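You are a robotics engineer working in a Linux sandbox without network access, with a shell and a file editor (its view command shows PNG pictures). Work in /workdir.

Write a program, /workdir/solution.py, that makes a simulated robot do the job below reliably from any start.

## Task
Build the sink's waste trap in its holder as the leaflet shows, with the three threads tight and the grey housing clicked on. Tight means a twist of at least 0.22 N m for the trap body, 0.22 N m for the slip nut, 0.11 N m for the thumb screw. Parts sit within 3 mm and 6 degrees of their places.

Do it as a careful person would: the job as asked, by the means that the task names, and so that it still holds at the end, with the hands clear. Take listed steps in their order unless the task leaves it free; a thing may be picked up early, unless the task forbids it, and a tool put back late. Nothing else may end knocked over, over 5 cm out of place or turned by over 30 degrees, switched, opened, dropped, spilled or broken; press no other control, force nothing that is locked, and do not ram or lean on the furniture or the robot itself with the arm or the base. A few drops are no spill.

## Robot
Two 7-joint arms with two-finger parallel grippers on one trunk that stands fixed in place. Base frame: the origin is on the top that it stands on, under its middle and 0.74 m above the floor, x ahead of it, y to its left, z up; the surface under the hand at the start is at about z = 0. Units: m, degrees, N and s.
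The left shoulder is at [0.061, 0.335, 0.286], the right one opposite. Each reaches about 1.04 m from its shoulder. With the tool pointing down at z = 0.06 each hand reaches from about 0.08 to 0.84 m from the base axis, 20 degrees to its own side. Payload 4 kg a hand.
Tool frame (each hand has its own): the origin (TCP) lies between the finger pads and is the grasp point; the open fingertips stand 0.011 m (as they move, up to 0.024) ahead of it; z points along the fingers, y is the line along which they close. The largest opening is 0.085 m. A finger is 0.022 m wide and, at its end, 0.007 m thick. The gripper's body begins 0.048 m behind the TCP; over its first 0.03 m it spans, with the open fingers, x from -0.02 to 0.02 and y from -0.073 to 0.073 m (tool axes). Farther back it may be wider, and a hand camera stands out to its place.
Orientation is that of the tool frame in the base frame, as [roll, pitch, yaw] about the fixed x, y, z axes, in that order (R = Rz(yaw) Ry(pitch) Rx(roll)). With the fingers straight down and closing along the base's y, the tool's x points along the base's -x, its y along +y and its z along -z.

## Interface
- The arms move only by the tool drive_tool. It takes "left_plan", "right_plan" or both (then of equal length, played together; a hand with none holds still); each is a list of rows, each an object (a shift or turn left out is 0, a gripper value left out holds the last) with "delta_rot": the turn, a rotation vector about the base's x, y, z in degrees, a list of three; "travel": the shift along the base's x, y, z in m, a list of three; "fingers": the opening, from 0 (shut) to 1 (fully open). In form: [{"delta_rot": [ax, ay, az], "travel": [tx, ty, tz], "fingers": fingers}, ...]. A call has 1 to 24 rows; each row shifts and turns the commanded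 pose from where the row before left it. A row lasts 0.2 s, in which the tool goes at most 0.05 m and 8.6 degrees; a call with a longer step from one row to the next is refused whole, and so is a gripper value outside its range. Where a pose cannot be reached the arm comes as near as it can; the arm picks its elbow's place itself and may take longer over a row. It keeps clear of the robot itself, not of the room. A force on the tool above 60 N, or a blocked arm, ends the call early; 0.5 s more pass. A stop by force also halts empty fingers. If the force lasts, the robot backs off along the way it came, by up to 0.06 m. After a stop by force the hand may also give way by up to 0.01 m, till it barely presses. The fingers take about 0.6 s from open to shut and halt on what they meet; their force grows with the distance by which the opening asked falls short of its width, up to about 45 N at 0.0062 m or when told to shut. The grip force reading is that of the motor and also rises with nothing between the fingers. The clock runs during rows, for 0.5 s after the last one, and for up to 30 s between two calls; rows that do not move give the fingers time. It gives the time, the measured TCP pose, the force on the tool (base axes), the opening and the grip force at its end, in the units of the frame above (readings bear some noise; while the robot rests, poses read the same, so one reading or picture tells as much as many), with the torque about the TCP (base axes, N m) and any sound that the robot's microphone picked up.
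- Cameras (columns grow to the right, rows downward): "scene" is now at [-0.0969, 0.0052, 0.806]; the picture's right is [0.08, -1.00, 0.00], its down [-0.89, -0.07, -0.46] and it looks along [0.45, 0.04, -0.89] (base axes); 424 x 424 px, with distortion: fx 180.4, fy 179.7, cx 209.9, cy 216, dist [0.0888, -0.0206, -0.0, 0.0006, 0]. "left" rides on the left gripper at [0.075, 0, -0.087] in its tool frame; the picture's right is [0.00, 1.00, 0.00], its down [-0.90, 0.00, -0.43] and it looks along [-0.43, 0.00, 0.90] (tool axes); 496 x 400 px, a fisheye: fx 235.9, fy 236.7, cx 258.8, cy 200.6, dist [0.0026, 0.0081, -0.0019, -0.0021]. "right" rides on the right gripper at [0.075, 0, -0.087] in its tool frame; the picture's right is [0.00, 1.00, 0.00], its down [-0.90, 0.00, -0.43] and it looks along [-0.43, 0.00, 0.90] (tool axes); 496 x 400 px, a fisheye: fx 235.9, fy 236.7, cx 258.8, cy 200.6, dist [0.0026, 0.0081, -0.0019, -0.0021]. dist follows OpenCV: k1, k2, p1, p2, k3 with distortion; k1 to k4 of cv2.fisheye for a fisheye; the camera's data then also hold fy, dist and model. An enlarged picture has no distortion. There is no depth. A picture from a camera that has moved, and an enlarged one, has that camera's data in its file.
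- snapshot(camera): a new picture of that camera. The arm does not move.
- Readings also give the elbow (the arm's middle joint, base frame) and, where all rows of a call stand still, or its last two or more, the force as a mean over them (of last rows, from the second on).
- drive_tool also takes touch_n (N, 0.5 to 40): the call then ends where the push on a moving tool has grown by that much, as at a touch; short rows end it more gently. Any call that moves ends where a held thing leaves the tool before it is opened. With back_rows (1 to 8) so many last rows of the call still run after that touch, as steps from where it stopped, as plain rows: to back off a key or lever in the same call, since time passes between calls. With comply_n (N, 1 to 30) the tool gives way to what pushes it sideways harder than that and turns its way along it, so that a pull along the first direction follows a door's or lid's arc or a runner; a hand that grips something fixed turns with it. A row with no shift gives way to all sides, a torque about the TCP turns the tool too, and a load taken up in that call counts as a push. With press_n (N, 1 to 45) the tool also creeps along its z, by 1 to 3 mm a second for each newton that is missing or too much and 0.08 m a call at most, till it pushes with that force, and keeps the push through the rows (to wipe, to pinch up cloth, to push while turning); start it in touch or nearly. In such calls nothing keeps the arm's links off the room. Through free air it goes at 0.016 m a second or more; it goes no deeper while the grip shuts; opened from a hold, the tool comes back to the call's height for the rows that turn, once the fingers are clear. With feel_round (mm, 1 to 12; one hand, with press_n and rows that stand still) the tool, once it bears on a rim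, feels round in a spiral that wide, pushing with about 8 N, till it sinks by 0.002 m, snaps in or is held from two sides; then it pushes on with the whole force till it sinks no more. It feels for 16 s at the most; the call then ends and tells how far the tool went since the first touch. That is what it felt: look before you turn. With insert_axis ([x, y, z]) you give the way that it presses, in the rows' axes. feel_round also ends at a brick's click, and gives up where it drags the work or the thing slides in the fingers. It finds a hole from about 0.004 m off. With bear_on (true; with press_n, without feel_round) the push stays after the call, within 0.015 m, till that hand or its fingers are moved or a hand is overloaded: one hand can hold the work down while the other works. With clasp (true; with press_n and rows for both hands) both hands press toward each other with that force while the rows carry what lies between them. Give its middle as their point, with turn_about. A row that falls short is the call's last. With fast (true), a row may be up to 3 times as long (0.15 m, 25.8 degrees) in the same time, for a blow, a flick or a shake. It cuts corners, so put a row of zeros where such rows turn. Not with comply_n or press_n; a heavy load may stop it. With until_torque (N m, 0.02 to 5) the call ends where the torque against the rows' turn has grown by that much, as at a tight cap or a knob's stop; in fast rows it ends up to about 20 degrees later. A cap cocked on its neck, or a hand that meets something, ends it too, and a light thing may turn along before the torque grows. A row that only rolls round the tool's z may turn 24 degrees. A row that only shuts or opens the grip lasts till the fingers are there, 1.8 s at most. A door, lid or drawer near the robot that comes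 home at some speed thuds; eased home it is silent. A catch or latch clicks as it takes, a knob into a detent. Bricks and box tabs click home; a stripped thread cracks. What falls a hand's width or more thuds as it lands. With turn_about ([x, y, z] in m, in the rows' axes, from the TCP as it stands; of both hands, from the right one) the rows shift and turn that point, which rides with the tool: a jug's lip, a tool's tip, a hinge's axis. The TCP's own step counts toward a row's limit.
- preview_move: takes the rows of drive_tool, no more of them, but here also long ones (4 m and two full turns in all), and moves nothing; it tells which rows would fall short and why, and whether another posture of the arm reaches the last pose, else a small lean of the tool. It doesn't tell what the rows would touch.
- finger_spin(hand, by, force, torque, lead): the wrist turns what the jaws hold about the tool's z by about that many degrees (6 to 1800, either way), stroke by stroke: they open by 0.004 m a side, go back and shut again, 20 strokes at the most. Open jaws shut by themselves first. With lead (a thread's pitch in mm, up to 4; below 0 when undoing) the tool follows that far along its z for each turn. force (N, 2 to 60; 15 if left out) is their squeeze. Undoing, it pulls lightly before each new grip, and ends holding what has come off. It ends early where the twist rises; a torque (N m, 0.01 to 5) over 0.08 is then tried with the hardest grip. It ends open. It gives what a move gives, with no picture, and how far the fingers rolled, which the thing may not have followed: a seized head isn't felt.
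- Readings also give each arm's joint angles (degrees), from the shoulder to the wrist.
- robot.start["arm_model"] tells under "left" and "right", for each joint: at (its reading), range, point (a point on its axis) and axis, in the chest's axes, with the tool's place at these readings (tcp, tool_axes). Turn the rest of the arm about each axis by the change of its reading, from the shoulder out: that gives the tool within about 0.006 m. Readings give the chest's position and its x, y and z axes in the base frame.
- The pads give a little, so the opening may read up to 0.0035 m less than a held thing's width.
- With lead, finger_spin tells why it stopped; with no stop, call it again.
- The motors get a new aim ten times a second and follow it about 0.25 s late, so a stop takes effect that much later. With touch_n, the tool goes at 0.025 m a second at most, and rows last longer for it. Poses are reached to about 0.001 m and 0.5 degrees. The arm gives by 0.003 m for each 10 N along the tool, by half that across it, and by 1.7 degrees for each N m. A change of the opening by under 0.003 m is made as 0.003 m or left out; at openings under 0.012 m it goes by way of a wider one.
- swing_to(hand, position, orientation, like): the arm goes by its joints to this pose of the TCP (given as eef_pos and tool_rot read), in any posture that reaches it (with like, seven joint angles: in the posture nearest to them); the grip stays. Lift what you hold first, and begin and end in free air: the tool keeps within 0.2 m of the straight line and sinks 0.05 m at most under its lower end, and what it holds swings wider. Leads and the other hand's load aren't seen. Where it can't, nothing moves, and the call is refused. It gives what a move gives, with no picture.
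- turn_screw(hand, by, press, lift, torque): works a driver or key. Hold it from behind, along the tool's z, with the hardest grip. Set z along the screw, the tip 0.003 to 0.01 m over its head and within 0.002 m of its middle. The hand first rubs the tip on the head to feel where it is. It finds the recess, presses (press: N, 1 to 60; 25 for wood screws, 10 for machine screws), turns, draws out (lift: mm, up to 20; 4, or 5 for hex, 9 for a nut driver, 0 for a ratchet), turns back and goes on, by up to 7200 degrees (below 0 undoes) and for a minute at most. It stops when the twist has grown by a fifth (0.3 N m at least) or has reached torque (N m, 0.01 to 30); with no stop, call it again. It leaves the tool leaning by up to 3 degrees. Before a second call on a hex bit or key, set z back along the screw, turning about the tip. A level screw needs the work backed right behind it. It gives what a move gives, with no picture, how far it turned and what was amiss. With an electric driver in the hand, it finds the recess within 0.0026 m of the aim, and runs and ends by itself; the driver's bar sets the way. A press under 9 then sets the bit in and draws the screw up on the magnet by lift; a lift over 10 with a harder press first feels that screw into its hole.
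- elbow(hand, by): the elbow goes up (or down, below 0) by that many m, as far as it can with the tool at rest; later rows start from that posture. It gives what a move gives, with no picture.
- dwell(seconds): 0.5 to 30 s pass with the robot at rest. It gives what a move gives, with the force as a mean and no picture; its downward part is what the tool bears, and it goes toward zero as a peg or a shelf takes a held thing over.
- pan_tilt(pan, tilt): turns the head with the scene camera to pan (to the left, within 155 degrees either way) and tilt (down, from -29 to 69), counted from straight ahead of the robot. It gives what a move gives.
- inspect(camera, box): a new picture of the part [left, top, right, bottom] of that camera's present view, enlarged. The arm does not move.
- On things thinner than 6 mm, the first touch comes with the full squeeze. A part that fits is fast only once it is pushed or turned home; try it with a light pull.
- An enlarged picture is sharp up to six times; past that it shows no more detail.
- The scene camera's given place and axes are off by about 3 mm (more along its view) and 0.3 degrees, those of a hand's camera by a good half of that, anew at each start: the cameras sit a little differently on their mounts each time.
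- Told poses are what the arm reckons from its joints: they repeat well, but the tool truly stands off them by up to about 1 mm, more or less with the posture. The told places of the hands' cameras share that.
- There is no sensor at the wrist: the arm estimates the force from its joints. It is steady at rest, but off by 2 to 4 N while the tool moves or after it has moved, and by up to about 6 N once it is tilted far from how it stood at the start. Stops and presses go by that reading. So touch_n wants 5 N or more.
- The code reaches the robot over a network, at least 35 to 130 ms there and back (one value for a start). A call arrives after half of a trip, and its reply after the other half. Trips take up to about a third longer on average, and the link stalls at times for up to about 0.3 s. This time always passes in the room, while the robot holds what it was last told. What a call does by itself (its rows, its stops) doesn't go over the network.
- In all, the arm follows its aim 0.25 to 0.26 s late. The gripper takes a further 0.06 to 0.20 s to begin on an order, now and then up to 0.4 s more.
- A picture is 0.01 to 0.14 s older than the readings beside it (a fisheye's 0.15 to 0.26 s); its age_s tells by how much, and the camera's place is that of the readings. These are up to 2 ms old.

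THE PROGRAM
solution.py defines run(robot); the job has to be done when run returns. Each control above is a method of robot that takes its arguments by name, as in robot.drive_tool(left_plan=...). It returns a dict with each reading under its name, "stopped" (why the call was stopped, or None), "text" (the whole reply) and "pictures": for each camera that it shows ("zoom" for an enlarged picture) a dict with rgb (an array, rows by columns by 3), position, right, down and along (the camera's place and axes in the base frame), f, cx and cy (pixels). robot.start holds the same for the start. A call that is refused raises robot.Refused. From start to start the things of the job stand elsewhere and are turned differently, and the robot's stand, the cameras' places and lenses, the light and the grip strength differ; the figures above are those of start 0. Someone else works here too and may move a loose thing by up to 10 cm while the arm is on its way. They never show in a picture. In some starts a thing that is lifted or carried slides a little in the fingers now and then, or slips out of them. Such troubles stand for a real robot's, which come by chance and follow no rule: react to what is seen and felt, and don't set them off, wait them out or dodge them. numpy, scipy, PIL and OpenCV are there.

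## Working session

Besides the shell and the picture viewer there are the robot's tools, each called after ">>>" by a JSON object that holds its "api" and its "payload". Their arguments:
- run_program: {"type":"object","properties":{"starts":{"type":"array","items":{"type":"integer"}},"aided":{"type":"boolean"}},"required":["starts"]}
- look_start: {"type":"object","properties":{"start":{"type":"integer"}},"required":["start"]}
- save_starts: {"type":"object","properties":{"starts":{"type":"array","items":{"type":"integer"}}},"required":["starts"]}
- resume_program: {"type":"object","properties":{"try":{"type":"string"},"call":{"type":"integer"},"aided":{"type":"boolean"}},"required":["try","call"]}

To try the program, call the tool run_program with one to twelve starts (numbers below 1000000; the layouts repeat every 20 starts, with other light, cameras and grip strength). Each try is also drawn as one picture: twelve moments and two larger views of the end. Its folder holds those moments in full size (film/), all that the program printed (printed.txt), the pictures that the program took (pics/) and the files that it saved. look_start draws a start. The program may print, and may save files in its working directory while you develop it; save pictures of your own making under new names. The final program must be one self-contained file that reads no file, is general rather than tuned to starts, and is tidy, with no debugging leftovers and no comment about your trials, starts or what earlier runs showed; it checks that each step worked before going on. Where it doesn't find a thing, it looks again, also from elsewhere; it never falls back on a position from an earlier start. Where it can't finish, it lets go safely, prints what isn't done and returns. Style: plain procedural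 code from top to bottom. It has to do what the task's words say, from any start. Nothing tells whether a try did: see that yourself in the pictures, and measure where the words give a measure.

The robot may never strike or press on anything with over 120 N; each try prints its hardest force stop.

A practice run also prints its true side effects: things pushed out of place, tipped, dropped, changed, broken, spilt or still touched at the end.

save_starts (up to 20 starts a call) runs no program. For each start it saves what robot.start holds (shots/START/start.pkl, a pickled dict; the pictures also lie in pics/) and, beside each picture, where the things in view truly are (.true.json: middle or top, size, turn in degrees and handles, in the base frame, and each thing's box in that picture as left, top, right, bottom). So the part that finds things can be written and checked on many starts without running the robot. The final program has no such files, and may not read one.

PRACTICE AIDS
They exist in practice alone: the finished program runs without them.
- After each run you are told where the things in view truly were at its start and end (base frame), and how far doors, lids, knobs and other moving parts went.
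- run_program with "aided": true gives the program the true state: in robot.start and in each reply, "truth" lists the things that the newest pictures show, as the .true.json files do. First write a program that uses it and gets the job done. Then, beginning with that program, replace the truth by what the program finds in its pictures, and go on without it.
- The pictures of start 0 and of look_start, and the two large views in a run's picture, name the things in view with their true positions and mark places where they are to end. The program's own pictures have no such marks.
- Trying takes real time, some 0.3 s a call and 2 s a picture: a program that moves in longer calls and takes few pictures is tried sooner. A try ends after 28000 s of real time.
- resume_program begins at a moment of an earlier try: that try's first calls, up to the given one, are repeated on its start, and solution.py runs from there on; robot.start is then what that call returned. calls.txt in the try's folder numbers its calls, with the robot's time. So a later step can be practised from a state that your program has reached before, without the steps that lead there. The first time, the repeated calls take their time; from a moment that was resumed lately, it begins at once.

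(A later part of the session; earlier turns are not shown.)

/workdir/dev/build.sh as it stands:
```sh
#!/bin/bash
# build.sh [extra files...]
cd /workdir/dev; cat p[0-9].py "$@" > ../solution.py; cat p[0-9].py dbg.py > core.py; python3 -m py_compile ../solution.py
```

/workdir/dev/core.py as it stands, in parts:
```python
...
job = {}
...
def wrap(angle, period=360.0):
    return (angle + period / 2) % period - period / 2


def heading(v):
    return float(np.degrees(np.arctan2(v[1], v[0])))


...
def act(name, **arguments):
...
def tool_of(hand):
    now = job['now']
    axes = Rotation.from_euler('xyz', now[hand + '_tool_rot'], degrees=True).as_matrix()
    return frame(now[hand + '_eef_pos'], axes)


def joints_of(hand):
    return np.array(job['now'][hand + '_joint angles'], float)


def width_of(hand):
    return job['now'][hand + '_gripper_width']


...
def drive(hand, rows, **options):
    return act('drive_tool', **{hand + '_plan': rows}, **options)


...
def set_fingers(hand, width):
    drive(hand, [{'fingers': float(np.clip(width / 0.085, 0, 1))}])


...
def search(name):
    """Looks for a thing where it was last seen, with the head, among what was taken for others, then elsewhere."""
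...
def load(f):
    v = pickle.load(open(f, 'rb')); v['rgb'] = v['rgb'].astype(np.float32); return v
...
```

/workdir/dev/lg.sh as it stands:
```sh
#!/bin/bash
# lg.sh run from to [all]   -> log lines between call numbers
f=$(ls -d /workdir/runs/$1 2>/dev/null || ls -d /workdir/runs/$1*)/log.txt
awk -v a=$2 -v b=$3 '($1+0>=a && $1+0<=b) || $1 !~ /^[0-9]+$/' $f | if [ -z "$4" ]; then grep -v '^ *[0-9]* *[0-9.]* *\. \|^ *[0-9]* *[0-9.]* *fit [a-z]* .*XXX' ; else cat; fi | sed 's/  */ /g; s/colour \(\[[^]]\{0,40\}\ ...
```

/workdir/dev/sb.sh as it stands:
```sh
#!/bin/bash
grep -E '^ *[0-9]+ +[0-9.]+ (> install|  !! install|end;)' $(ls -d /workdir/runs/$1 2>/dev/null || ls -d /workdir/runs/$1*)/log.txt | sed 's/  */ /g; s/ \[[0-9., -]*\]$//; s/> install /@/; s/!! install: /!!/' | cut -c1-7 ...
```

```bash
cd /workdir/dev; for s in 315 310 318 314; do echo "== $s"; grep ' finger [lr] ' ../runs/074_start$s/log.txt | sed 's/  */ /g' | sed "s/{[^}]*}//; s/-> \[[^]]*\]//" | cut -c1-330; done
python3 - <<'E'
import pickle,glob
for s in (305,310,311,313,314,315,316,317,318,319,325):
    out=[]
    for f in sorted(glob.glob(f'/workdir/runs/074_start{s}/v*.pkl')):
        m=pickle.load(open(f,'rb'))
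        t=m['truth'].get('trap body'); c=m['truth'].get('trap cup')
        if t and abs(t['centre'][2]-0.102)<0.002:
            v=(t['yaw'], c['yaw'] if c else None)
            if not out or out[-1][1][0]!=v[0]: out.append((f.split('/')[-1][1:-4],v))
    print(s,out)
E
```

```text
== 315
 213 492.4 . finger l   F[-0.4 -1.4 -1.3] w58.8 j7 153 M[-0.05, -0.1, 0.09] ['fingers rolled: 720.0', 'strokes: 5']
 216 545.3 . finger l   F[ 0.4 -3.2 -1.8] w58.8 j7 23 STOP the twist at the wrist rose to the torque asked for M[0.31, 0.11, 0.14] ['fingers rolled: 381.0', 'strokes: 5']
 218 558.6 . finger l   F[ 0.7 -3. 0.2] w58.1 j7 29 STOP the twist at the wrist rose to the torque asked for M[0.26, 0.38, -0.03] ['fingers rolled: 2.0', 'strokes: 2']
 339 814.0 . finger r   F[1. 0.4 0.1] w73.6 j7 -153 M[-0.04, 0.18, 0.05] ['fingers rolled: 720.0', 'strokes: 5']
 341 856.7 . finger r   F[ 0.8 0.5 -0.9] w73.6 j7 -114 STOP the twist at the wrist rose to the torque asked for M[-0.23, 0.14, -0.03] ['fingers rolled: 362.0', 'strokes: 4']
 347 875.8 . finger r   F[-0.1 1.6 -1.5] w74.4 j7 -123 STOP the twist at the wrist rose to the torque asked for M[-0.18, 0.07, -0.01] ['fingers rolled: 2.0', 'strokes: 2']
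 523 1262.3 . finger r   F[-0.3 2. 0.7] w29.2 j7 -2 M[-0.46, 0.04, 0.02] ['fingers rolled: 720.0', 'strokes: 6']
 525 1321.3 . finger r   F[-1.4 0.8 -0.8] w29.2 j7 -6 M[-0.11, -0.19, -0.03] ['fingers rolled: 720.0', 'strokes: 6']
 531 1385.9 . finger r   F[-0.2 0.8 -0.4] w29.6 j7 -6 M[-0.24, 0.06, -0.06] ['fingers rolled: 720.0', 'strokes: 6']
 534 1403.5 . finger r   F[-0.2 2.7 -0.7] w29.2 j7 -5 STOP the twist at the wrist rose to the torque asked for M[-0.48, -0.01, -0.05] ['fingers rolled: 47.0', 'strokes: 2']
 540 1421.8 . finger r   F[0.5 2. 1.4] w29.2 j7 -12 STOP the twist at the wrist rose to the torque asked for M[-0.3, 0.09, -0.01] ['fingers rolled: 1.0', 'strokes: 2']
== 310
 226 521.6 . finger l   F[-1.7 -0.1 -1.5] w59.8 j7 153 M[-0.08, -0.32, -0.14] ['fingers rolled: 720.0', 'strokes: 5']
 228 573.6 . finger l   F[-0.7 -1.4 -0.5] w58.8 j7 27 STOP the twist at the wrist rose to the torque asked for M[0.05, -0.08, 0.07] ['fingers rolled: 387.0', 'strokes: 5']
 230 587.2 . finger l   F[-0.7 -0.8 -0.7] w58.1 j7 34 STOP the twist at the wrist rose to the torque asked for M[-0.01, -0.16, 0.01] ['fingers rolled: 2.0', 'strokes: 2']
 348 858.5 . finger l   F[-0.6 -0.7 -0.6] w73.5 j7 154 M[-0.06, 0.04, -0.07] ['fingers rolled: 720.0', 'strokes: 5']
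 352 903.8 . finger l   F[-0.5 -0.8 0.2] w73.5 j7 118 STOP the twist at the wrist rose to the torque asked for M[-0.13, -0.01, -0.01] ['fingers rolled: 342.0', 'strokes: 4']
 357 921.9 . finger l   F[-1. 1.1 -1. ] w73.1 j7 129 STOP the twist at the wrist rose to the torque asked for M[-0.28, -0.09, -0.16] ['fingers rolled: 11.0', 'strokes: 2']
 564 1363.4 . finger r   F[1.1 1.1 0.2] w29.7 j7 -3 M[-0.18, 0.04, -0.08] ['fingers rolled: 720.0', 'strokes: 6']
 567 1424.0 . finger r   F[-1.7 -0.9 1.2] w29.0 j7 -4 M[0.09, -0.17, -0.01] ['fingers rolled: 720.0', 'strokes: 6']
 569 1482.2 . finger r   F[0.2 0.3 0.9] w29.7 j7 -6 M[-0.1, -0.04, -0.04] ['fingers rolled: 720.0', 'strokes: 6']
 575 1531.8 . finger r   F[-0.5 1.5 0.6] w29.7 j7 8 STOP the twist at the wrist rose to the torque asked for M[-0.33, -0.28, 0.07] ['fingers rolled: 341.0', 'strokes: 5']
 578 1576.8 . finger r   F[-0.8 -0.3 1. ] w29.7 j7 3 STOP the twist at the wrist rose to the torque asked for M[0.17, -0.22, -0.15] ['fingers rolled: 361.0', 'strokes: 5']
== 318
 252 595.3 . finger l   F[-0.8 0.2 -0.1] w57.9 j7 123 M[0.05, -0.11, 0.06] ['fingers rolled: 720.0', 'strokes: 5']
 254 637.8 . finger l   F[ 0.5 1.2 -0.8] w57.6 j7 95 STOP the twist at the wrist rose to the torque asked for M[-0.07, 0.11, 0.02] ['fingers rolled: 372.0', 'strokes: 4']
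 256 652.8 . finger l   F[-0.4 0.3 -0.5] w59.1 j7 114 STOP the twist at the wrist rose to the torque asked for M[0.0, -0.07, -0.03] ['fingers rolled: 22.0', 'strokes: 2']
 364 894.5 . finger r   F[ 0.1 -1. -0.9] w73.5 j7 -167 M[0.02, -0.05, -0.23] ['fingers rolled: 720.0', 'strokes: 5']
 368 948.8 . finger r   F[ 2.3 -1.1 -0.9] w73.2 j7 -33 STOP the twist at the wrist rose to the torque asked for M[0.18, 0.18, -0.38] ['fingers rolled: 371.0', 'strokes: 5']
 370 962.3 . finger r   F[ 0.8 0.2 -1.1] w73.2 j7 -39 STOP the twist at the wrist rose to the torque asked for M[-0.04, 0.03, -0.24] ['fingers rolled: 2.0', 'strokes: 2']
 679 1722.2 . finger l   F[ 0.4 0.5 -1.3] w29.1 j7 -8 M[0.03, -0.01, 0.01] ['fingers rolled: 720.0', 'strokes: 6']
 685 1787.1 . finger l   F[ 0.5 0.2 -2.2] w29.1 j7 -7 M[0.12, 0.14, 0.09] ['fingers rolled: 720.0', 'strokes: 6']
 688 1854.8 . finger l   F[ 0.4 -0.1 -1. ] w29.1 j7 -6 M[0.15, 0.1, -0.01] ['fingers rolled: 720.0', 'strokes: 7']
 694 1872.8 . finger l   F[ 1.3 0.2 -2. ] w29.7 j7 -6 STOP the twist at the wrist rose to the torque asked for M[0.1, 0.32, -0.03] ['fingers rolled: 2.0', 'strokes: 2']
 700 1935.9 . finger l   F[ 0.9 -0.7 -2.4] w29.7 j7 -133 STOP the twist at the wrist rose to the torque asked for M[0.21, 0.23, 0.17] ['fingers rolled: 217.0', 'strokes: 7']
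== 314
 277 611.3 . finger r   F[ 0.7 0.6 -0.1] w58.5 j7 -150 M[-0.39, -0.01, -0.19] ['fingers rolled: 720.0', 'strokes: 5']
 280 655.6 . finger r   F[0.8 0.9 0.4] w58.5 j7 -116 STOP the twist at the wrist rose to the torque asked for M[-0.22, 0.05, -0.14] ['fingers rolled: 362.0', 'strokes: 4']
 283 670.5 . finger r   F[ 0.2 1.5 -0.6] w58.8 j7 -122 STOP the twist at the wrist rose to the torque asked for M[-0.21, 0.12, -0.28] ['fingers rolled: 2.0', 'strokes: 2']
 413 969.5 . finger l   F[ 0.3 0.1 -0.7] w73.3 j7 153 M[0.06, -0.22, 0.0] ['fingers rolled: 720.0', 'strokes: 5']
 419 1017.5 . finger l   F[ 0.5 0.3 -1. ] w72.8 j7 117 STOP the twist at the wrist rose to the torque asked for M[-0.05, -0.1, -0.17] ['fingers rolled: 342.0', 'strokes: 4']
 422 1032.8 . finger l   F[ 1.1 -1.6 -0.5] w73.6 j7 125 STOP the twist at the wrist rose to the torque asked for M[0.33, 0.05, -0.1] ['fingers rolled: 2.0', 'strokes: 2']
 660 1551.1 . finger r   F[ 0.2 1.6 -1.1] w29.6 j7 -4 M[-0.3, 0.29, -0.26] ['fingers rolled: 720.0', 'strokes: 6']
 666 1616.0 . finger r   F[ 0.3 0.5 -1.1] w29.6 j7 -5 M[-0.28, 0.01, -0.29] ['fingers rolled: 720.0', 'strokes: 6']
 672 1680.9 . finger r   F[-0.4 1. -0.6] w29.6 j7 -7 M[-0.31, 0.13, -0.2] ['fingers rolled: 720.0', 'strokes: 6']
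 675 1700.4 . finger r   F[ 1.2 1.6 -1.3] w29.6 j7 -16 STOP the twist at the wrist rose to the torque asked for M[-0.48, 0.25, -0.05] ['fingers rolled: 63.0', 'strokes: 2']
 681 1749.0 . finger r   F[ 0. 1.5 -0.7] w29.6 j7 -4 STOP the twist at the wrist rose to the torque asked for M[-0.33, -0.03, -0.06] ['fingers rolled: 344.0', 'strokes: 5']
305 [('0250_body', (-89.0, -31.0)), ('0362_nut', (-88.0, -31.0)), ('0383_nut', (-91.0, -32.0)), ('0717_screw', (-90.0, -32.0))]
310 [('0233_body', (-87.0, -30.0)), ('0263_pipe', (-88.0, -30.0)), ('0360_nut', (-90.0, -32.0)), ('0581_screw', (-89.0, -32.0))]
311 [('0229_body', (-90.0, -93.0)), ('0345_nut', (-93.0, -92.0)), ('0584_screw', (-92.0, -92.0))]
313 [('0221_body', (-88.0, 27.0)), ('0329_nut', (-86.0, 30.0)), ('0518_screw', (-87.0, 30.0))]
314 [('0286_body', (-90.0, -92.0)), ('0684_screw', (-88.0, -90.0))]
315 [('0221_body', (-91.0, -32.0)), ('0447_strainer', (-90.0, -31.0)), ('0543_screw', (-89.0, -30.0))]
316 [('0379_body', (-90.0, 88.0)), ('0512_nut', (-92.0, 89.0))]
317 [('0336_body', (-87.0, -152.0)), ('0472_nut', (-92.0, -152.0)), ('0679_screw', (-91.0, -151.0))]
318 [('0259_body', (-91.0, 90.0)), ('0373_nut', (-94.0, 88.0)), ('0703_screw', (-93.0, 88.0))]
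319 [('0232_body', (-89.0, 150.0)), ('0375_nut', (-92.0, 148.0))]
325 [('0288_body', (-88.0, -33.0)), ('0412_nut', (-87.0, -33.0)), ('0430_nut', (-89.0, -31.0)), ('0645_screw', (-88.0, -30.0))]
```

```bash
cd /workdir/dev; python3 - <<'E'
import pickle,glob
for s in (305,310,311,313,314,315,316,317,318,319,325):
    out=[]
    for f in sorted(glob.glob(f'/workdir/runs/074_start{s}/v*.pkl')):
        m=pickle.load(open(f,'rb'))
        t=m['truth'].get('thumb screw'); st=m['truth'].get('waste strainer'); h=m['truth'].get('waste housing')
        if t and 0.21<t['centre'][2]<0.229 and 'held' not in f:
            out.append((f.split('/')[-1][1:5],t['yaw'],round(t['centre'][2]*1000,1), h and h['yaw']))
    d=(out[-1][1]-out[-2][1]+180)%360-180
    print(s,out[-2:],d)
E
for s in 305 311 313 316 317 319 325; do echo "== $s"; grep ' finger [lr] ' ../runs/074_start$s/log.txt | grep "'lead': 1" | sed 's/  */ /g' | sed "s/{[^}]*}//; s/-> \[[^]]*\]//; s/F\[.*j7 [-0-9]*//; s/the twist at the wrist rose to the//; s/M\[[^]]*\]//" | cut -c1-130; done; grep -h -o 'HEARD.*' ../runs/074_start3*/log.txt | cut -c1-60 | sort | uniq -c
```

```text
305 [('0682', -61.0, 226.0, 89.0), ('0717', -142.0, 220.0, 90.0)] -81.0
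310 [('0559', 16.0, 226.0, 171.0), ('0581', -44.0, 220.0, 170.0)] -60.0
311 [('0561', -57.0, 226.0, 33.0), ('0584', -87.0, 220.0, 33.0)] -30.0
313 [('0502', -152.0, 226.0, -65.0), ('0518', 158.0, 220.0, -68.0)] -50.0
314 [('0653', -99.0, 226.0, -17.0), ('0684', -162.0, 220.0, -12.0)] -63.0
315 [('0519', -32.0, 226.0, 78.0), ('0543', -87.0, 220.0, 79.0)] -55.0
316 [('0702', -40.0, 226.0, 7.0), ('0727', -81.0, 220.0, 3.0)] -41.0
317 [('0659', -110.0, 226.0, -11.0), ('0679', -168.0, 220.0, -11.0)] -58.0
318 [('0672', -58.0, 226.0, 170.0), ('0703', -103.0, 220.0, 170.0)] -45.0
319 [('0567', 178.0, 226.0, 167.0), ('0597', 146.0, 220.0, 167.0)] -32.0
325 [('0616', -55.0, 226.0, 89.0), ('0645', -106.0, 220.0, 89.0)] -51.0
== 305
 688 1626.0 . finger l     ['fingers rolled: 720.0', 'strokes: 6']
 694 1690.3 . finger l     ['fingers rolled: 720.0', 'strokes: 6']
 697 1750.5 . finger l     ['fingers rolled: 720.0', 'strokes: 6']
 702 1821.7 . finger l     ['fingers rolled: 577.0', 'strokes: 7']
 708 1839.6 . finger l    STOP  torque asked for  ['fingers rolled: 2.0', 'strokes: 2']
 714 1857.5 . finger l    STOP  torque asked for  ['fingers rolled: 2.0', 'strokes: 2']
== 311
 567 1343.8 . finger r     ['fingers rolled: 720.0', 'strokes: 6']
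 573 1408.7 . finger r     ['fingers rolled: 720.0', 'strokes: 6']
 579 1479.7 . finger r    STOP  torque asked for  ['fingers rolled: 701.0', 'strokes: 7']
 581 1495.1 . finger r    STOP  torque asked for  ['fingers rolled: 27.0', 'strokes: 2']
== 313
 508 1233.1 . finger r     ['fingers rolled: 720.0', 'strokes: 6']
 509 1290.8 . finger r     ['fingers rolled: 720.0', 'strokes: 6']
 512 1351.4 . finger r     ['fingers rolled: 720.0', 'strokes: 6']
 514 1408.6 . finger r    STOP  torque asked for  ['fingers rolled: 521.0', 'strokes: 6']
 515 1419.7 . finger r    STOP  torque asked for  ['fingers rolled: 1.0', 'strokes: 2']
== 316
 709 1712.0 . finger l     ['fingers rolled: 720.0', 'strokes: 5']
 715 1775.6 . finger l     ['fingers rolled: 720.0', 'strokes: 5']
 717 1834.1 . finger l     ['fingers rolled: 720.0', 'strokes: 5']
 722 1860.7 . finger l    STOP  torque asked for  ['fingers rolled: 17.0', 'strokes: 2']
 724 1873.0 . finger l    STOP  torque asked for  ['fingers rolled: 1.0', 'strokes: 2']
== 317
 665 1532.8 . finger l     ['fingers rolled: 720.0', 'strokes: 5']
 667 1591.3 . finger l     ['fingers rolled: 720.0', 'strokes: 5']
 668 1648.5 . finger l     ['fingers rolled: 720.0', 'strokes: 5']
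 670 1684.7 . finger l    STOP  torque asked for  ['fingers rolled: 181.0', 'strokes: 4']
 676 1742.1 . finger l    STOP  torque asked for  ['fingers rolled: 362.0', 'strokes: 7']
== 319
 573 1338.2 . finger l     ['fingers rolled: 720.0', 'strokes: 5']
 579 1401.7 . finger l     ['fingers rolled: 720.0', 'strokes: 5']
 583 1463.2 . finger l     ['fingers rolled: 720.0', 'strokes: 5']
 589 1492.7 . finger l    STOP  torque asked for  ['fingers rolled: 27.0', 'strokes: 2']
 594 1509.7 . finger l    STOP  torque asked for  ['fingers rolled: 2.0', 'strokes: 2']
== 325
 625 1460.0 . finger l     ['fingers rolled: 720.0', 'strokes: 6']
 631 1524.3 . finger l     ['fingers rolled: 720.0', 'strokes: 6']
 633 1583.2 . finger l     ['fingers rolled: 720.0', 'strokes: 6']
 639 1617.8 . finger l    STOP  torque asked for  ['fingers rolled: 161.0', 'strokes: 4']
 642 1631.8 . finger l    STOP  torque asked for  ['fingers rolled: 0.0', 'strokes: 2']
     11 HEARD snap
```

```bash
cd /workdir; grep -h -o 'STOP the twist[^M]*M[^ ]*\|STOP[^M]*N m[^M]*' runs/0[4-7]*/log.txt | sed 's/M\[.*//' | cut -c1-150 | sort | uniq -c | sort -rn | head -30
```

```text
    388 STOP the twist at the wrist rose to the torque asked for 
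      1 STOP it turns too hard, or the strokes slip, at about 0.18 N m 
```

```bash
cd /workdir/dev; W=220 ./lg.sh 074_start311 560 584 all | cut -c1-200; sed -n '578,584p' ../runs/074_start311/calls.txt
cat > z1.py <<'E'


def run(robot):
    job.update(robot=robot, now=robot.start, load={})
    hand = 'right'
    def truth():
        r = act('snapshot', camera=hand)
        return {t['name'].split()[-1]: t['yaw'] for t in r.get('truth') or [] if t['name'] in ('thumb screw', 'waste housing', 'waste strainer')}
    print('start', truth(), job['now'][hand + '_moment'], joints_of(hand)[6])
    set_fingers(hand, 0)
    print('shut', truth(), job['now'][hand + '_moment'], width_of(hand))
    for way, count in ((1, 14), (-1, 30)):
        for k in range(count):
            r = drive(hand, [{'delta_rot': [0, 0, 2.5 * way]}] * 2 + [{}] * 2)
            print(way, f"{heading(tool_of(hand)[:3, 0]):.1f}", r[hand + '_moment'][2], r['left_moment'][2], r.get('heard') or '', r['stopped'] or '', truth() if k % 2 else '')
    set_fingers(hand, 0.03)
    print('open', truth(), job['now'][hand + '_moment'])
E
./build.sh z1.py
```

```text
 560 1276.7 . drive_ r 3r -> [348.4 -49.5 329.7] F[ 0.7 -2.8 1.6] w38.4 j7 0
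 560 1276.7 > look_in_trap right screw
 561 1276.7 . inspec - {'camera': 'right', 'box': [217, 146, 300, 229]}
 561 1276.7 fit1 screw q=0.80 [347.9 -49.9 204.7] tilt 0.0 yaw 0 | TRUE [349.0 -50.0 226.0] tilt 0 yaw -57.0 z [205.0 246.0] err [-1.1 0.1 -0.8]
 561 1276.7 < look_in_trap [347.9 -49.9 204.7] tilt 0.0 yaw 0 
 562 1281.2 . drive_ r 15r {'touch_n': 10} -> [348.7 -49.5 259.0] F[-0.8 -2.1 3.4] w38.4 j7 1
 563 1282.6 . drive_ r 4r -> [348.3 -49.4 258.7] F[-0.7 -1.9 2. ] w38.4 j7 0
 564 1284.0 . drive_ r 4r -> [347.9 -50.3 258.7] F[-0.3 -3. 2.5] w38.4 j7 0
 565 1285.2 . drive_ r 3r {'touch_n': 7} -> [348.1 -49.8 254.5] F[-0.2 -1.5 2.6] w38.4 j7 1
 566 1286.6 . drive_ r 1r f=15.2 -> [348.3 -50.1 254.6] F[ 0.9 -2. 2.4] w19.6 j7 1
 567 1343.8 . finger r {'by': 720, 'force': 20, 'torque': 0.2, 'lead': 1} -> [348.9 -49.3 252.2] F[-0.5 -3.6 0.4] w29.2 j7 -4 M[0.25, -0.06, 0.02] ['fingers rolled: 720.0', 'strokes: 6']
 568 1345.2 . drive_ r 4r -> [348.0 -50.3 252.4] F[-0.3 -2.3 2.3] w29.2 j7 -3
 569 1346.5 . drive_ r 4r -> [348.0 -50.3 252.3] F[-0.2 -2.2 2.1] w29.2 j7 -3
 570 1347.9 . drive_ r 4r -> [347.6 -49.2 252.2] F[ 0.2 -4. 1.2] w29.2 j7 -4
 571 1349.3 . drive_ r 4r -> [348.8 -49.2 252.2] F[ 0.8 -4.3 1.8] w29.2 j7 -4
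 572 1350.7 . drive_ r 4r -> [347.9 -50.0 252.1] F[ 1.1 -4. 0.6] w29.2 j7 -3
 573 1408.7 . finger r {'by': 720, 'force': 20, 'torque': 0.2, 'lead': 1} -> [348.8 -50.0 251.6] F[ 0.3 -2.1 1.9] w29.7 j7 -5 M[0.17, 0.06, -0.05] ['fingers rolled: 720.0', 'strokes: 6']
 574 1410.0 . drive_ r 4r -> [348.7 -50.1 251.6] F[-0.6 -2.1 1.1] w29.7 j7 -5
 575 1411.5 . drive_ r 4r -> [347.6 -49.0 251.3] F[-0.3 -2.7 1.5] w29.7 j7 -6
 576 1412.8 . drive_ r 4r -> [347.7 -49.9 251.5] F[ 0.1 -2.2 0.9] w29.7 j7 -6
 577 1414.2 . drive_ r 4r -> [348.6 -50.2 251.4] F[ 0.1 -1.6 0.5] w29.7 j7 -5
 578 1415.6 . drive_ r 4r -> [347.5 -50.0 251.5] F[ 1.5 -2.3 0.7] w29.7 j7 -6
 579 1479.7 . finger r {'by': 720, 'force': 20, 'torque': 0.2, 'lead': 1} -> [348.6 -49.9 249.9] F[ 2.6 -2.1 1.4] w29.7 j7 12 STOP the twist at the wrist rose to the torque asked for M[0.17, 0.4, -0.0
 580 1481.1 . drive_ r 4r -> [348.3 -49.8 249.8] F[ 0.8 -0.8 1.2] w29.7 j7 12
 581 1495.1 . finger r {'by': 720, 'force': 20, 'torque': 0.2, 'lead': 1} -> [348.7 -49.7 250.1] F[ 0.7 -1.5 0.2] w29.7 j7 40 STOP the twist at the wrist rose to the torque asked for M[0.07, 0.09, -0.
 582 1496.0 . drive_ r 1r f=38.2 -> [348.7 -49.6 250.2] F[ 0.9 -1.4 0.4] w38.9 j7 40
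 583 1498.2 . drive_ r 8r -> [348.4 -49.7 310.1] F[ 1. -2.7 -0.3] w38.9 j7 41
 583 1498.2 > look_in_trap right screw
 584 1498.2 . inspec - {'camera': 'right', 'box': [218, 156, 301, 238]}
 584 1498.2 fit1 screw q=0.80 [348.2 -49.6 199.5] tilt 0.0 yaw 0 | TRUE [349.0 -50.0 220.0] tilt 0 yaw -87.0 z [199.0 240.0] err [-0.8 0.4 -0.0]
 584 1498.2 < look_in_trap [348.2 -49.6 199.5] tilt 0.0 yaw 0 
578 1415.6 s drive_tool
579 1479.7 s finger_spin
580 1481.1 s drive_tool
581 1495.1 s finger_spin
582 1496.0 s drive_tool
583 1498.2 s drive_tool
584 1498.3 s inspect
```

>>> {"api": "resume_program", "payload": {"try": "074_start311", "call": 581, "aided": true}}

```text
start 311: the program ran to its end; ended at 1587 s after 71 calls; force stops 0; side effects: trap bowl is still touched; picture: runs/078_start311/film.png
truly, at the start (base frame, m): trap cup middle [0.347, -0.194, 0.031], turned -60.0 degrees; cup seal middle [0.268, 0.083, 0.011], turned -75.0 degrees; dip tube middle [0.118, 0.0, 0.03], turned 35.0 degrees; inlet pipe middle [0.254, 0.009, 0.048], turned 143.0 degrees; pipe washer middle [0.35, 0.105, 0.012], turned -75.0 degrees; waste gasket middle [0.432, 0.127, 0.011], turned -75.0 degrees; waste strainer middle [0.166, 0.191, 0.006], turned 87.0 degrees; trap body middle [0.448, -0.052, 0.025], turned -156.0 degrees; slip nut middle [0.329, 0.196, 0.012], turned -78.0 degrees; waste housing middle [0.473, 0.352, 0.023], turned 33.0 degrees; thumb screw middle [0.212, 0.267, 0.01], turned -73.0 degrees; trap leaflet middle [0.624, 0.019, 0.133], turned -90.0 degrees; seal rest middle [0.35, 0.105, 0.005], turned -75.0 degrees; screw block middle [0.288, 0.265, 0.011], turned -90.0 degrees; soap grate middle [0.378, -0.355, 0.007], turned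 -86.0 degrees
truly, at the end (base frame, m): trap cup middle [0.349, -0.05, 0.043], turned -90.0 degrees; cup seal middle [0.349, -0.049, 0.059], turned -74.0 degrees; dip tube middle [0.349, -0.049, 0.067], turned 34.0 degrees; inlet pipe middle [0.349, -0.05, 0.145], turned 144.0 degrees; pipe washer middle [0.349, -0.049, 0.146], turned -62.0 degrees; waste gasket middle [0.348, -0.05, 0.219], turned -74.0 degrees; waste strainer middle [0.348, -0.05, 0.218], turned 84.0 degrees; trap body middle [0.348, -0.066, 0.102], turned -90.0 degrees; slip nut middle [0.348, -0.05, 0.141], turned -96.0 degrees; waste housing middle [0.349, -0.05, 0.198], turned 32.0 degrees; thumb screw middle [0.349, -0.05, 0.22], turned -112.0 degrees; seal rest middle [0.351, 0.103, 0.005], turned -75.0 degrees; trap leaflet middle [0.624, 0.019, 0.133], turned -90.0 degrees; screw block middle [0.289, 0.265, 0.011], turned -90.0 degrees; soap grate middle [0.378, -0.355, 0.007], turned -86.0 degrees; black pump head middle [0.264, -0.36, 0.009], turned -90.0 degrees
start {'strainer': 85.0, 'housing': 32.0, 'screw': -111.0} [0.07, -0.11, -0.02] 2.3
shut {'strainer': 85.0, 'housing': 32.0, 'screw': -111.0} [-0.01, -0.24, 0.04] 0.0196
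1 58.9 -0.29 0.44   
1 63.9 -0.1 0.55   {'strainer': 85.0, 'housing': 33.0, 'screw': -109.0}
1 69.0 -0.19 0.69   
1 74.2 -0.19 0.64   {'strainer': 86.0, 'housing': 33.0, 'screw': -98.0}
1 79.0 -0.08 0.62   
1 84.2 -0.13 0.71   {'strainer': 86.0, 'housing': 33.0, 'screw': -89.0}
1 89.0 -0.04 0.6   
1 94.1 -0.1 0.19   {'strainer': 86.0, 'housing': 33.0, 'screw': -79.0}
1 99.1 -0.03 -0.08   
1 104.0 0.04 0.3   {'strainer': 86.0, 'housing': 33.0, 'screw': -69.0}
1 109.0 -0.18 0.27   
1 114.1 -0.03 0.17   {'strainer': 86.0, 'housing': 33.0, 'screw': -59.0}
1 119.0 0.0 0.27   
1 124.3 -0.03 0.32   {'strainer': 87.0, 'housing': 33.0, 'screw': -49.0}
-1 119.5 0.05 0.15   
-1 114.5 0.03 0.26   {'strainer': 86.0, 'housing': 32.0, 'screw': -58.0}
-1 109.3 0.04 0.12   
-1 104.5 0.06 0.12   {'strainer': 86.0, 'housing': 32.0, 'screw': -67.0}
-1 99.4 0.07 0.09   
-1 94.4 0.05 0.02   {'strainer': 86.0, 'housing': 32.0, 'screw': -76.0}
-1 89.7 -0.03 -0.01   
-1 84.5 0.16 -0.12   {'strainer': 86.0, 'housing': 32.0, 'screw': -84.0}
-1 79.5 0.27 -0.1   
-1 74.6 0.18 -0.21   {'strainer': 85.0, 'housing': 32.0, 'screw': -92.0}
-1 69.4 0.11 -0.12   
-1 64.7 0.16 -0.24   {'strainer': 85.0, 'housing': 32.0, 'screw': -100.0}
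-1 59.7 0.19 -0.23   
-1 54.6 0.08 -0.15   {'strainer': 85.0, 'housing': 32.0, 'screw': -104.0}
-1 49.6 0.23 -0.13   
-1 44.4 0.11 -0.06   {'strainer': 85.0, 'housing': 32.0, 'screw': -105.0}
-1 39.6 0.16 0.02   
-1 34.6 0.31 0.14   {'strainer': 84.0, 'housing': 32.0, 'screw': -106.0}
-1 29.5 0.08 0.24   
-1 24.3 0.1 0.23   {'strainer': 84.0, 'housing': 32.0, 'screw': -107.0}
-1 19.4 0.22 0.17   
-1 14.4 0.15 0.0   {'strainer': 84.0, 'housing': 32.0, 'screw': -108.0}
-1 9.4 0.07 -0.12   
-1 4.5 0.23 -0.13   {'strainer': 84.0, 'housing': 32.0, 'screw': -109.0}
-1 -0.5 0.09 -0.13   
-1 -5.4 0.14 -0.12   {'strainer': 84.0, 'housing': 32.0, 'screw': -110.0}
-1 -10.3 0.2 -0.27   
-1 -15.4 0.06 -0.2   {'strainer': 84.0, 'housing': 32.0, 'screw': -111.0}
-1 -20.6 0.22 0.05   
-1 -25.7 0.01 -0.09   {'strainer': 83.0, 'housing': 32.0, 'screw': -112.0}
open {'strainer': 84.0, 'housing': 32.0, 'screw': -112.0} [0.19, 0.01, -0.18]
```

```bash
cd /workdir/dev; cat > z1.py <<'E'


def run(robot):
    job.update(robot=robot, now=robot.start, load={})
    hand = 'right'
    def truth():
        r = act('snapshot', camera=hand)
        return [t['yaw'] for n in ('thumb screw', 'waste housing') for t in r.get('truth') or [] if t['name'] == n]
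    def mean():
        m = np.array([[r['right_moment'][2], r['left_moment'][2]] for r in (act('dwell', seconds=0.5) for _ in range(14))])
        return f"R {m[:, 0].mean():.3f} sd {m[:, 0].std():.3f}  L {m[:, 1].mean():.3f} sd {m[:, 1].std():.3f}"
    print('start', truth(), mean())
    set_fingers(hand, 0)
    print('shut', truth(), mean())
    drive(hand, [{'delta_rot': [0, 0, 5]}] * 22 + [{}] * 2)
    print('undone', truth(), mean())
    for k in range(18):
        r = drive(hand, [{'delta_rot': [0, 0, -4]}] * 2 + [{}] * 2)
        print(f"{heading(tool_of(hand)[:3, 0]):.1f}", mean(), truth(), r.get('heard') or '', r['stopped'] or '')
    set_fingers(hand, 0.03)
    print('open', truth(), mean())
    for torque in (0.25, 0.3, 0.4, 0.4):
        r = act('finger_spin', hand=hand, by=180, force=45, torque=torque, lead=1)
        print(torque, r['stopped'], r.get('heard'), r.get('fingers rolled'), r.get('strokes'), truth())
E
./build.sh z1.py
```

```text
(no output)
```

>>> {"api": "resume_program", "payload": {"try": "074_start311", "call": 581, "aided": true}}

```text
start 311: the program ran to its end; ended at 2009 s after 359 calls; force stops 0; side effects: trap bowl is still touched; picture: runs/079_start311/film.png
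truly, at the start (base frame, m): trap cup middle [0.347, -0.194, 0.031], turned -60.0 degrees; cup seal middle [0.268, 0.083, 0.011], turned -75.0 degrees; dip tube middle [0.118, 0.0, 0.03], turned 35.0 degrees; inlet pipe middle [0.254, 0.009, 0.048], turned 143.0 degrees; pipe washer middle [0.35, 0.105, 0.012], turned -75.0 degrees; waste gasket middle [0.432, 0.127, 0.011], turned -75.0 degrees; waste strainer middle [0.166, 0.191, 0.006], turned 87.0 degrees; trap body middle [0.448, -0.052, 0.025], turned -156.0 degrees; slip nut middle [0.329, 0.196, 0.012], turned -78.0 degrees; waste housing middle [0.473, 0.352, 0.023], turned 33.0 degrees; thumb screw middle [0.212, 0.267, 0.01], turned -73.0 degrees; trap leaflet middle [0.624, 0.019, 0.133], turned -90.0 degrees; seal rest middle [0.35, 0.105, 0.005], turned -75.0 degrees; screw block middle [0.288, 0.265, 0.011], turned -90.0 degrees; soap grate middle [0.378, -0.355, 0.007], turned -86.0 degrees
truly, at the end (base frame, m): trap cup middle [0.349, -0.05, 0.043], turned -90.0 degrees; cup seal middle [0.349, -0.049, 0.059], turned -74.0 degrees; inlet pipe middle [0.349, -0.05, 0.145], turned 141.0 degrees; waste gasket middle [0.348, -0.05, 0.219], turned -77.0 degrees; waste strainer middle [0.348, -0.05, 0.219], turned 79.0 degrees; trap body middle [0.349, -0.066, 0.102], turned -89.0 degrees; slip nut middle [0.349, -0.05, 0.141], turned -95.0 degrees; waste housing middle [0.348, -0.05, 0.198], turned 29.0 degrees; thumb screw middle [0.348, -0.05, 0.22], turned -126.0 degrees; seal rest middle [0.351, 0.103, 0.005], turned -75.0 degrees; trap leaflet middle [0.624, 0.019, 0.133], turned -90.0 degrees; screw block middle [0.289, 0.265, 0.011], turned -90.0 degrees; soap grate middle [0.378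, -0.355, 0.007], turned -86.0 degrees; black pump head middle [0.264, -0.36, 0.009], turned -90.0 degrees; short flask middle [0.438, -0.435, 0.04], turned -90.0 degrees; black collar middle [0.258, -0.435, 0.013], turned -90.0 degrees
start [-111.0, 32.0] R -0.021 sd 0.007  L 0.246 sd 0.010
shut [-111.0, 32.0] R 0.063 sd 0.119  L 0.120 sd 0.116
undone [-8.0, 32.0] R 0.001 sd 0.057  L 0.182 sd 0.110
156.2 R -0.069 sd 0.028  L 0.264 sd 0.026 [-16.0, 32.0]  
148.1 R 0.024 sd 0.023  L 0.310 sd 0.022 [-24.0, 32.0]  
140.4 R 0.103 sd 0.028  L 0.284 sd 0.023 [-31.0, 32.0]  
132.4 R 0.013 sd 0.076  L 0.138 sd 0.092 [-39.0, 32.0]  
124.3 R 0.046 sd 0.053  L 0.225 sd 0.188 [-47.0, 32.0]  
116.5 R 0.066 sd 0.090  L 0.251 sd 0.151 [-55.0, 32.0]  
108.4 R 0.029 sd 0.052  L 0.193 sd 0.120 [-62.0, 31.0]  
100.5 R -0.049 sd 0.086  L 0.168 sd 0.096 [-70.0, 31.0]  
92.5 R 0.023 sd 0.091  L 0.268 sd 0.131 [-77.0, 31.0]  
84.5 R 0.128 sd 0.087  L 0.243 sd 0.111 [-84.0, 31.0]  
76.5 R 0.023 sd 0.119  L 0.106 sd 0.178 [-91.0, 31.0]  
68.7 R 0.099 sd 0.123  L 0.469 sd 0.123 [-98.0, 31.0]  
60.5 R 0.018 sd 0.129  L 0.200 sd 0.142 [-105.0, 31.0]  
52.5 R 0.060 sd 0.115  L 0.184 sd 0.167 [-109.0, 31.0]  
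44.4 R 0.020 sd 0.105  L 0.374 sd 0.126 [-107.0, 31.0]  
36.4 R 0.070 sd 0.114  L 0.229 sd 0.147 [-108.0, 31.0]  
28.4 R -0.009 sd 0.100  L 0.066 sd 0.118 [-109.0, 31.0]  
20.5 R -0.012 sd 0.101  L 0.167 sd 0.110 [-108.0, 31.0]  
open [-108.0, 31.0] R 0.037 sd 0.005  L 0.155 sd 0.006
0.25 None None 180.0 5 [-116.0, 31.0]
0.3 None None 180.0 4 [-120.0, 30.0]
0.4 None None 180.0 4 [-123.0, 30.0]
0.4 None None 180.0 3 [-126.0, 29.0]
```

```bash
cd /workdir/dev; grep -h -o 'HEARD.*' ../runs/0*/log.txt | cut -c1-22 | sort | uniq -c; cat > z1.py <<'E'


def run(robot):
    job.update(robot=robot, now=robot.start, load={})
    hand = 'right'
    def truth():
        r = act('snapshot', camera=hand)
        y = [t['yaw'] for n in ('thumb screw', 'waste housing') for t in r.get('truth') or [] if t['name'] == n]
        return wrap(y[0] - y[1] + 90)
    def undo():
        set_fingers(hand, 0.03)
        j = joints_of(hand)[6]
        back = heading(tool_of(hand)[:3, 0]) - home
        drive(hand, [{'delta_rot': [0, 0, -wrap(back) / 8]}] * 8)
        angle = truth()
        set_fingers(hand, 0)
        drive(hand, [{'delta_rot': [0, 0, (25 - angle) / 14]}] * 14)
        set_fingers(hand, 0.03)
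    home = heading(tool_of(hand)[:3, 0])
    print('start', truth())
    for torque in (0.04, 0.08, 0.11, 0.15, 0.2) * 3:
        undo()
        a = truth()
        r = act('finger_spin', hand=hand, by=150, force=30, torque=torque, lead=1)
        print(torque, a, '->', truth(), (r['stopped'] or '')[-32:], r.get('heard') or '', r.get('fingers rolled'), r.get('strokes'))
    for k in range(4):
        r = act('finger_spin', hand=hand, by=360, force=60, torque=1, lead=0.1)
        print('hard', truth(), r['stopped'], r.get('heard'), r.get('fingers rolled'), r.get('strokes'))
E
./build.sh z1.py
```

```text
     70 HEARD snap
     38 HEARD thud
      3 HEARD thud, thud
      1 HEARD thud, thud, thud
```

>>> {"api": "resume_program", "payload": {"try": "074_start311", "call": 581, "aided": true}}

```text
start 311: the program ran to its end; ended at 1993 s after 144 calls; force stops 0; side effects: trap bowl is still touched; picture: runs/080_start311/film.png
truly, at the start (base frame, m): trap cup middle [0.347, -0.194, 0.031], turned -60.0 degrees; cup seal middle [0.268, 0.083, 0.011], turned -75.0 degrees; dip tube middle [0.118, 0.0, 0.03], turned 35.0 degrees; inlet pipe middle [0.254, 0.009, 0.048], turned 143.0 degrees; pipe washer middle [0.35, 0.105, 0.012], turned -75.0 degrees; waste gasket middle [0.432, 0.127, 0.011], turned -75.0 degrees; waste strainer middle [0.166, 0.191, 0.006], turned 87.0 degrees; trap body middle [0.448, -0.052, 0.025], turned -156.0 degrees; slip nut middle [0.329, 0.196, 0.012], turned -78.0 degrees; waste housing middle [0.473, 0.352, 0.023], turned 33.0 degrees; thumb screw middle [0.212, 0.267, 0.01], turned -73.0 degrees; trap leaflet middle [0.624, 0.019, 0.133], turned -90.0 degrees; seal rest middle [0.35, 0.105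, 0.005], turned -75.0 degrees; screw block middle [0.288, 0.265, 0.011], turned -90.0 degrees; soap grate middle [0.378, -0.355, 0.007], turned -86.0 degrees
truly, at the end (base frame, m): trap cup middle [0.348, -0.05, 0.043], turned -90.0 degrees; cup seal middle [0.348, -0.049, 0.059], turned -75.0 degrees; inlet pipe middle [0.348, -0.05, 0.145], turned 142.0 degrees; waste gasket middle [0.348, -0.05, 0.219], turned -76.0 degrees; waste strainer middle [0.349, -0.05, 0.218], turned 81.0 degrees; trap body middle [0.348, -0.066, 0.102], turned -90.0 degrees; slip nut middle [0.348, -0.05, 0.141], turned -96.0 degrees; waste housing middle [0.349, -0.05, 0.198], turned 31.0 degrees; thumb screw middle [0.349, -0.049, 0.22], turned -124.0 degrees; seal rest middle [0.351, 0.103, 0.005], turned -75.0 degrees; trap leaflet middle [0.624, 0.019, 0.133], turned -90.0 degrees; screw block middle [0.289, 0.265, 0.011], turned -90.0 degrees; soap grate middle [0.378, -0.355, 0.007], turned -86.0 degrees; black pump head middle [0.264, -0.36, 0.009], turned -90.0 degrees; short flask middle [0.438, -0.435, 0.04], turned -90.0 degrees; black collar middle [0.258, -0.435, 0.013], turned -90.0 degrees
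start -53.0
0.04 18.0 -> 15.0 ist rose to the torque asked for  1.0 2
0.08 25.0 -> 1.0 ist rose to the torque asked for  2.0 2
0.11 25.0 -> -20.0 ist rose to the torque asked for  47.0 2
0.15 25.0 -> -27.0 ist rose to the torque asked for  48.0 2
0.2 25.0 -> -31.0 ist rose to the torque asked for  63.0 2
0.04 24.0 -> 23.0 ist rose to the torque asked for  0.0 2
0.08 24.0 -> 22.0 ist rose to the torque asked for  2.0 2
0.11 24.0 -> 7.0 ist rose to the torque asked for  2.0 2
0.15 25.0 -> -21.0 ist rose to the torque asked for  52.0 2
0.2 25.0 -> -22.0 ist rose to the torque asked for  48.0 2
0.04 25.0 -> 7.0 ist rose to the torque asked for  15.0 2
0.08 25.0 -> 10.0 ist rose to the torque asked for  9.0 2
0.11 25.0 -> -36.0 ist rose to the torque asked for  65.0 2
0.15 24.0 -> -7.0 ist rose to the torque asked for  28.0 2
0.2 24.0 -> -36.0 ist rose to the torque asked for  48.0 2
hard -53.0 it turns too hard, or the strokes slip, at about 0.43 N m None 190.0 4
hard -57.0 None None 360.0 4
hard -59.0 it turns too hard, or the strokes slip, at about 0.40 N m None 170.0 4
hard -65.0 it turns too hard, or the strokes slip, at about 0.42 N m None 340.0 5
```

```bash
cd /workdir/dev; python3 - <<'E'
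import glob,re,collections
res=collections.defaultdict(list)
for f in sorted(glob.glob('/workdir/runs/0[3-7]*/log.txt')):
    cur=None
    for l in open(f):
        m=re.search(r'> tighten (\w+)',l)
        if m: cur=[f.split('/')[-2],[]]; res[m[1]].append(cur)
        m=re.search(r"fingers rolled: ([\d.]+)",l)
        if m and cur: cur[1].append((int(float(m[1])), 'STOP' in l, re.search(r"'torque': ([\d.]+)",l)[1]))
for name,rows in res.items():
    firsts=[]
    for run,seq in rows:
        tot=0
        for r,s,t in seq:
            tot+=r
            if s: firsts.append((tot,run,[(a,'S' if b else '') for a,b,_ in seq],t)); break
    firsts.sort()
    print(name,len(firsts),[f[0] for f in firsts])
    for f in firsts[:4]: print('   ',f)
E
```

```text
body 77 [1062, 1072, 1072, 1076, 1077, 1082, 1082, 1082, 1082, 1082, 1082, 1082, 1082, 1082, 1082, 1082, 1082, 1082, 1082, 1082, 1083, 1087, 1088, 1088, 1088, 1092, 1092, 1092, 1092, 1092, 1092, 1092, 1092, 1093, 1093, 1093, 1093, 1093, 1097, 1097, 1101, 1101, 1101, 1101, 1101, 1101, 1101, 1101, 1101, 1101, 1102, 1102, 1103, 1103, 1103, 1103, 1103, 1103, 1103, 1103, 1103, 1103, 1106, 1107, 1107, 1107, 1107, 1107, 1107, 1107, 1107, 1107, 1107, 1107, 1109, 1109, 1109]
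    (1062, '061_start55', [(720, ''), (342, 'S'), (2, 'S')], '0.45')
    (1072, '041_start4', [(720, ''), (352, 'S'), (2, 'S')], '0.45')
    (1072, '061_start64', [(720, ''), (352, 'S'), (2, 'S')], '0.45')
    (1076, '047_start4', [(720, ''), (356, 'S'), (8, 'S')], '0.45')
nut 72 [2, 1052, 1062, 1062, 1062, 1062, 1062, 1062, 1062, 1062, 1062, 1062, 1062, 1062, 1062, 1062, 1062, 1062, 1062, 1062, 1062, 1062, 1068, 1073, 1076, 1077, 1078, 1079, 1081, 1082, 1082, 1082, 1082, 1082, 1082, 1082, 1082, 1082, 1082, 1082, 1082, 1082, 1082, 1082, 1083, 1083, 1088, 1088, 1091, 1091, 1091, 1091, 1091, 1091, 1091, 1091, 1092, 1097, 1097, 1097, 1097, 1097, 1097, 1097, 1097, 1097, 1097, 1097, 1097, 1098, 1101, 1102]
    (2, '041_start5', [(2, 'S'), (2, 'S')], '0.42')
    (1052, '061_start56', [(720, ''), (332, 'S'), (11, 'S')], '0.42')
    (1062, '041_start3', [(720, ''), (342, 'S'), (12, 'S')], '0.42')
    (1062, '041_start6', [(720, ''), (342, 'S'), (3, 'S')], '0.42')
screw 53 [236, 2120, 2131, 2138, 2141, 2141, 2145, 2151, 2151, 2162, 2162, 2162, 2177, 2177, 2178, 2179, 2187, 2187, 2187, 2187, 2187, 2187, 2188, 2188, 2191, 2198, 2198, 2201, 2202, 2205, 2207, 2207, 2207, 2208, 2208, 2212, 2213, 2218, 2223, 2256, 2320, 2321, 2333, 2341, 2341, 2381, 2392, 2432, 2501, 2681, 2738, 2739, 3212]
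    (236, '044_start3', [(236, 'S'), (15, 'S')], '0.2')
    (2120, '071_start219', [(720, ''), (720, ''), (680, 'S')], '0.2')
    (2131, '044_start11', [(720, ''), (720, ''), (691, 'S'), (18, 'S')], '0.2')
    (2138, '061_start68', [(720, ''), (720, ''), (698, 'S'), (29, 'S')], '0.2')
```

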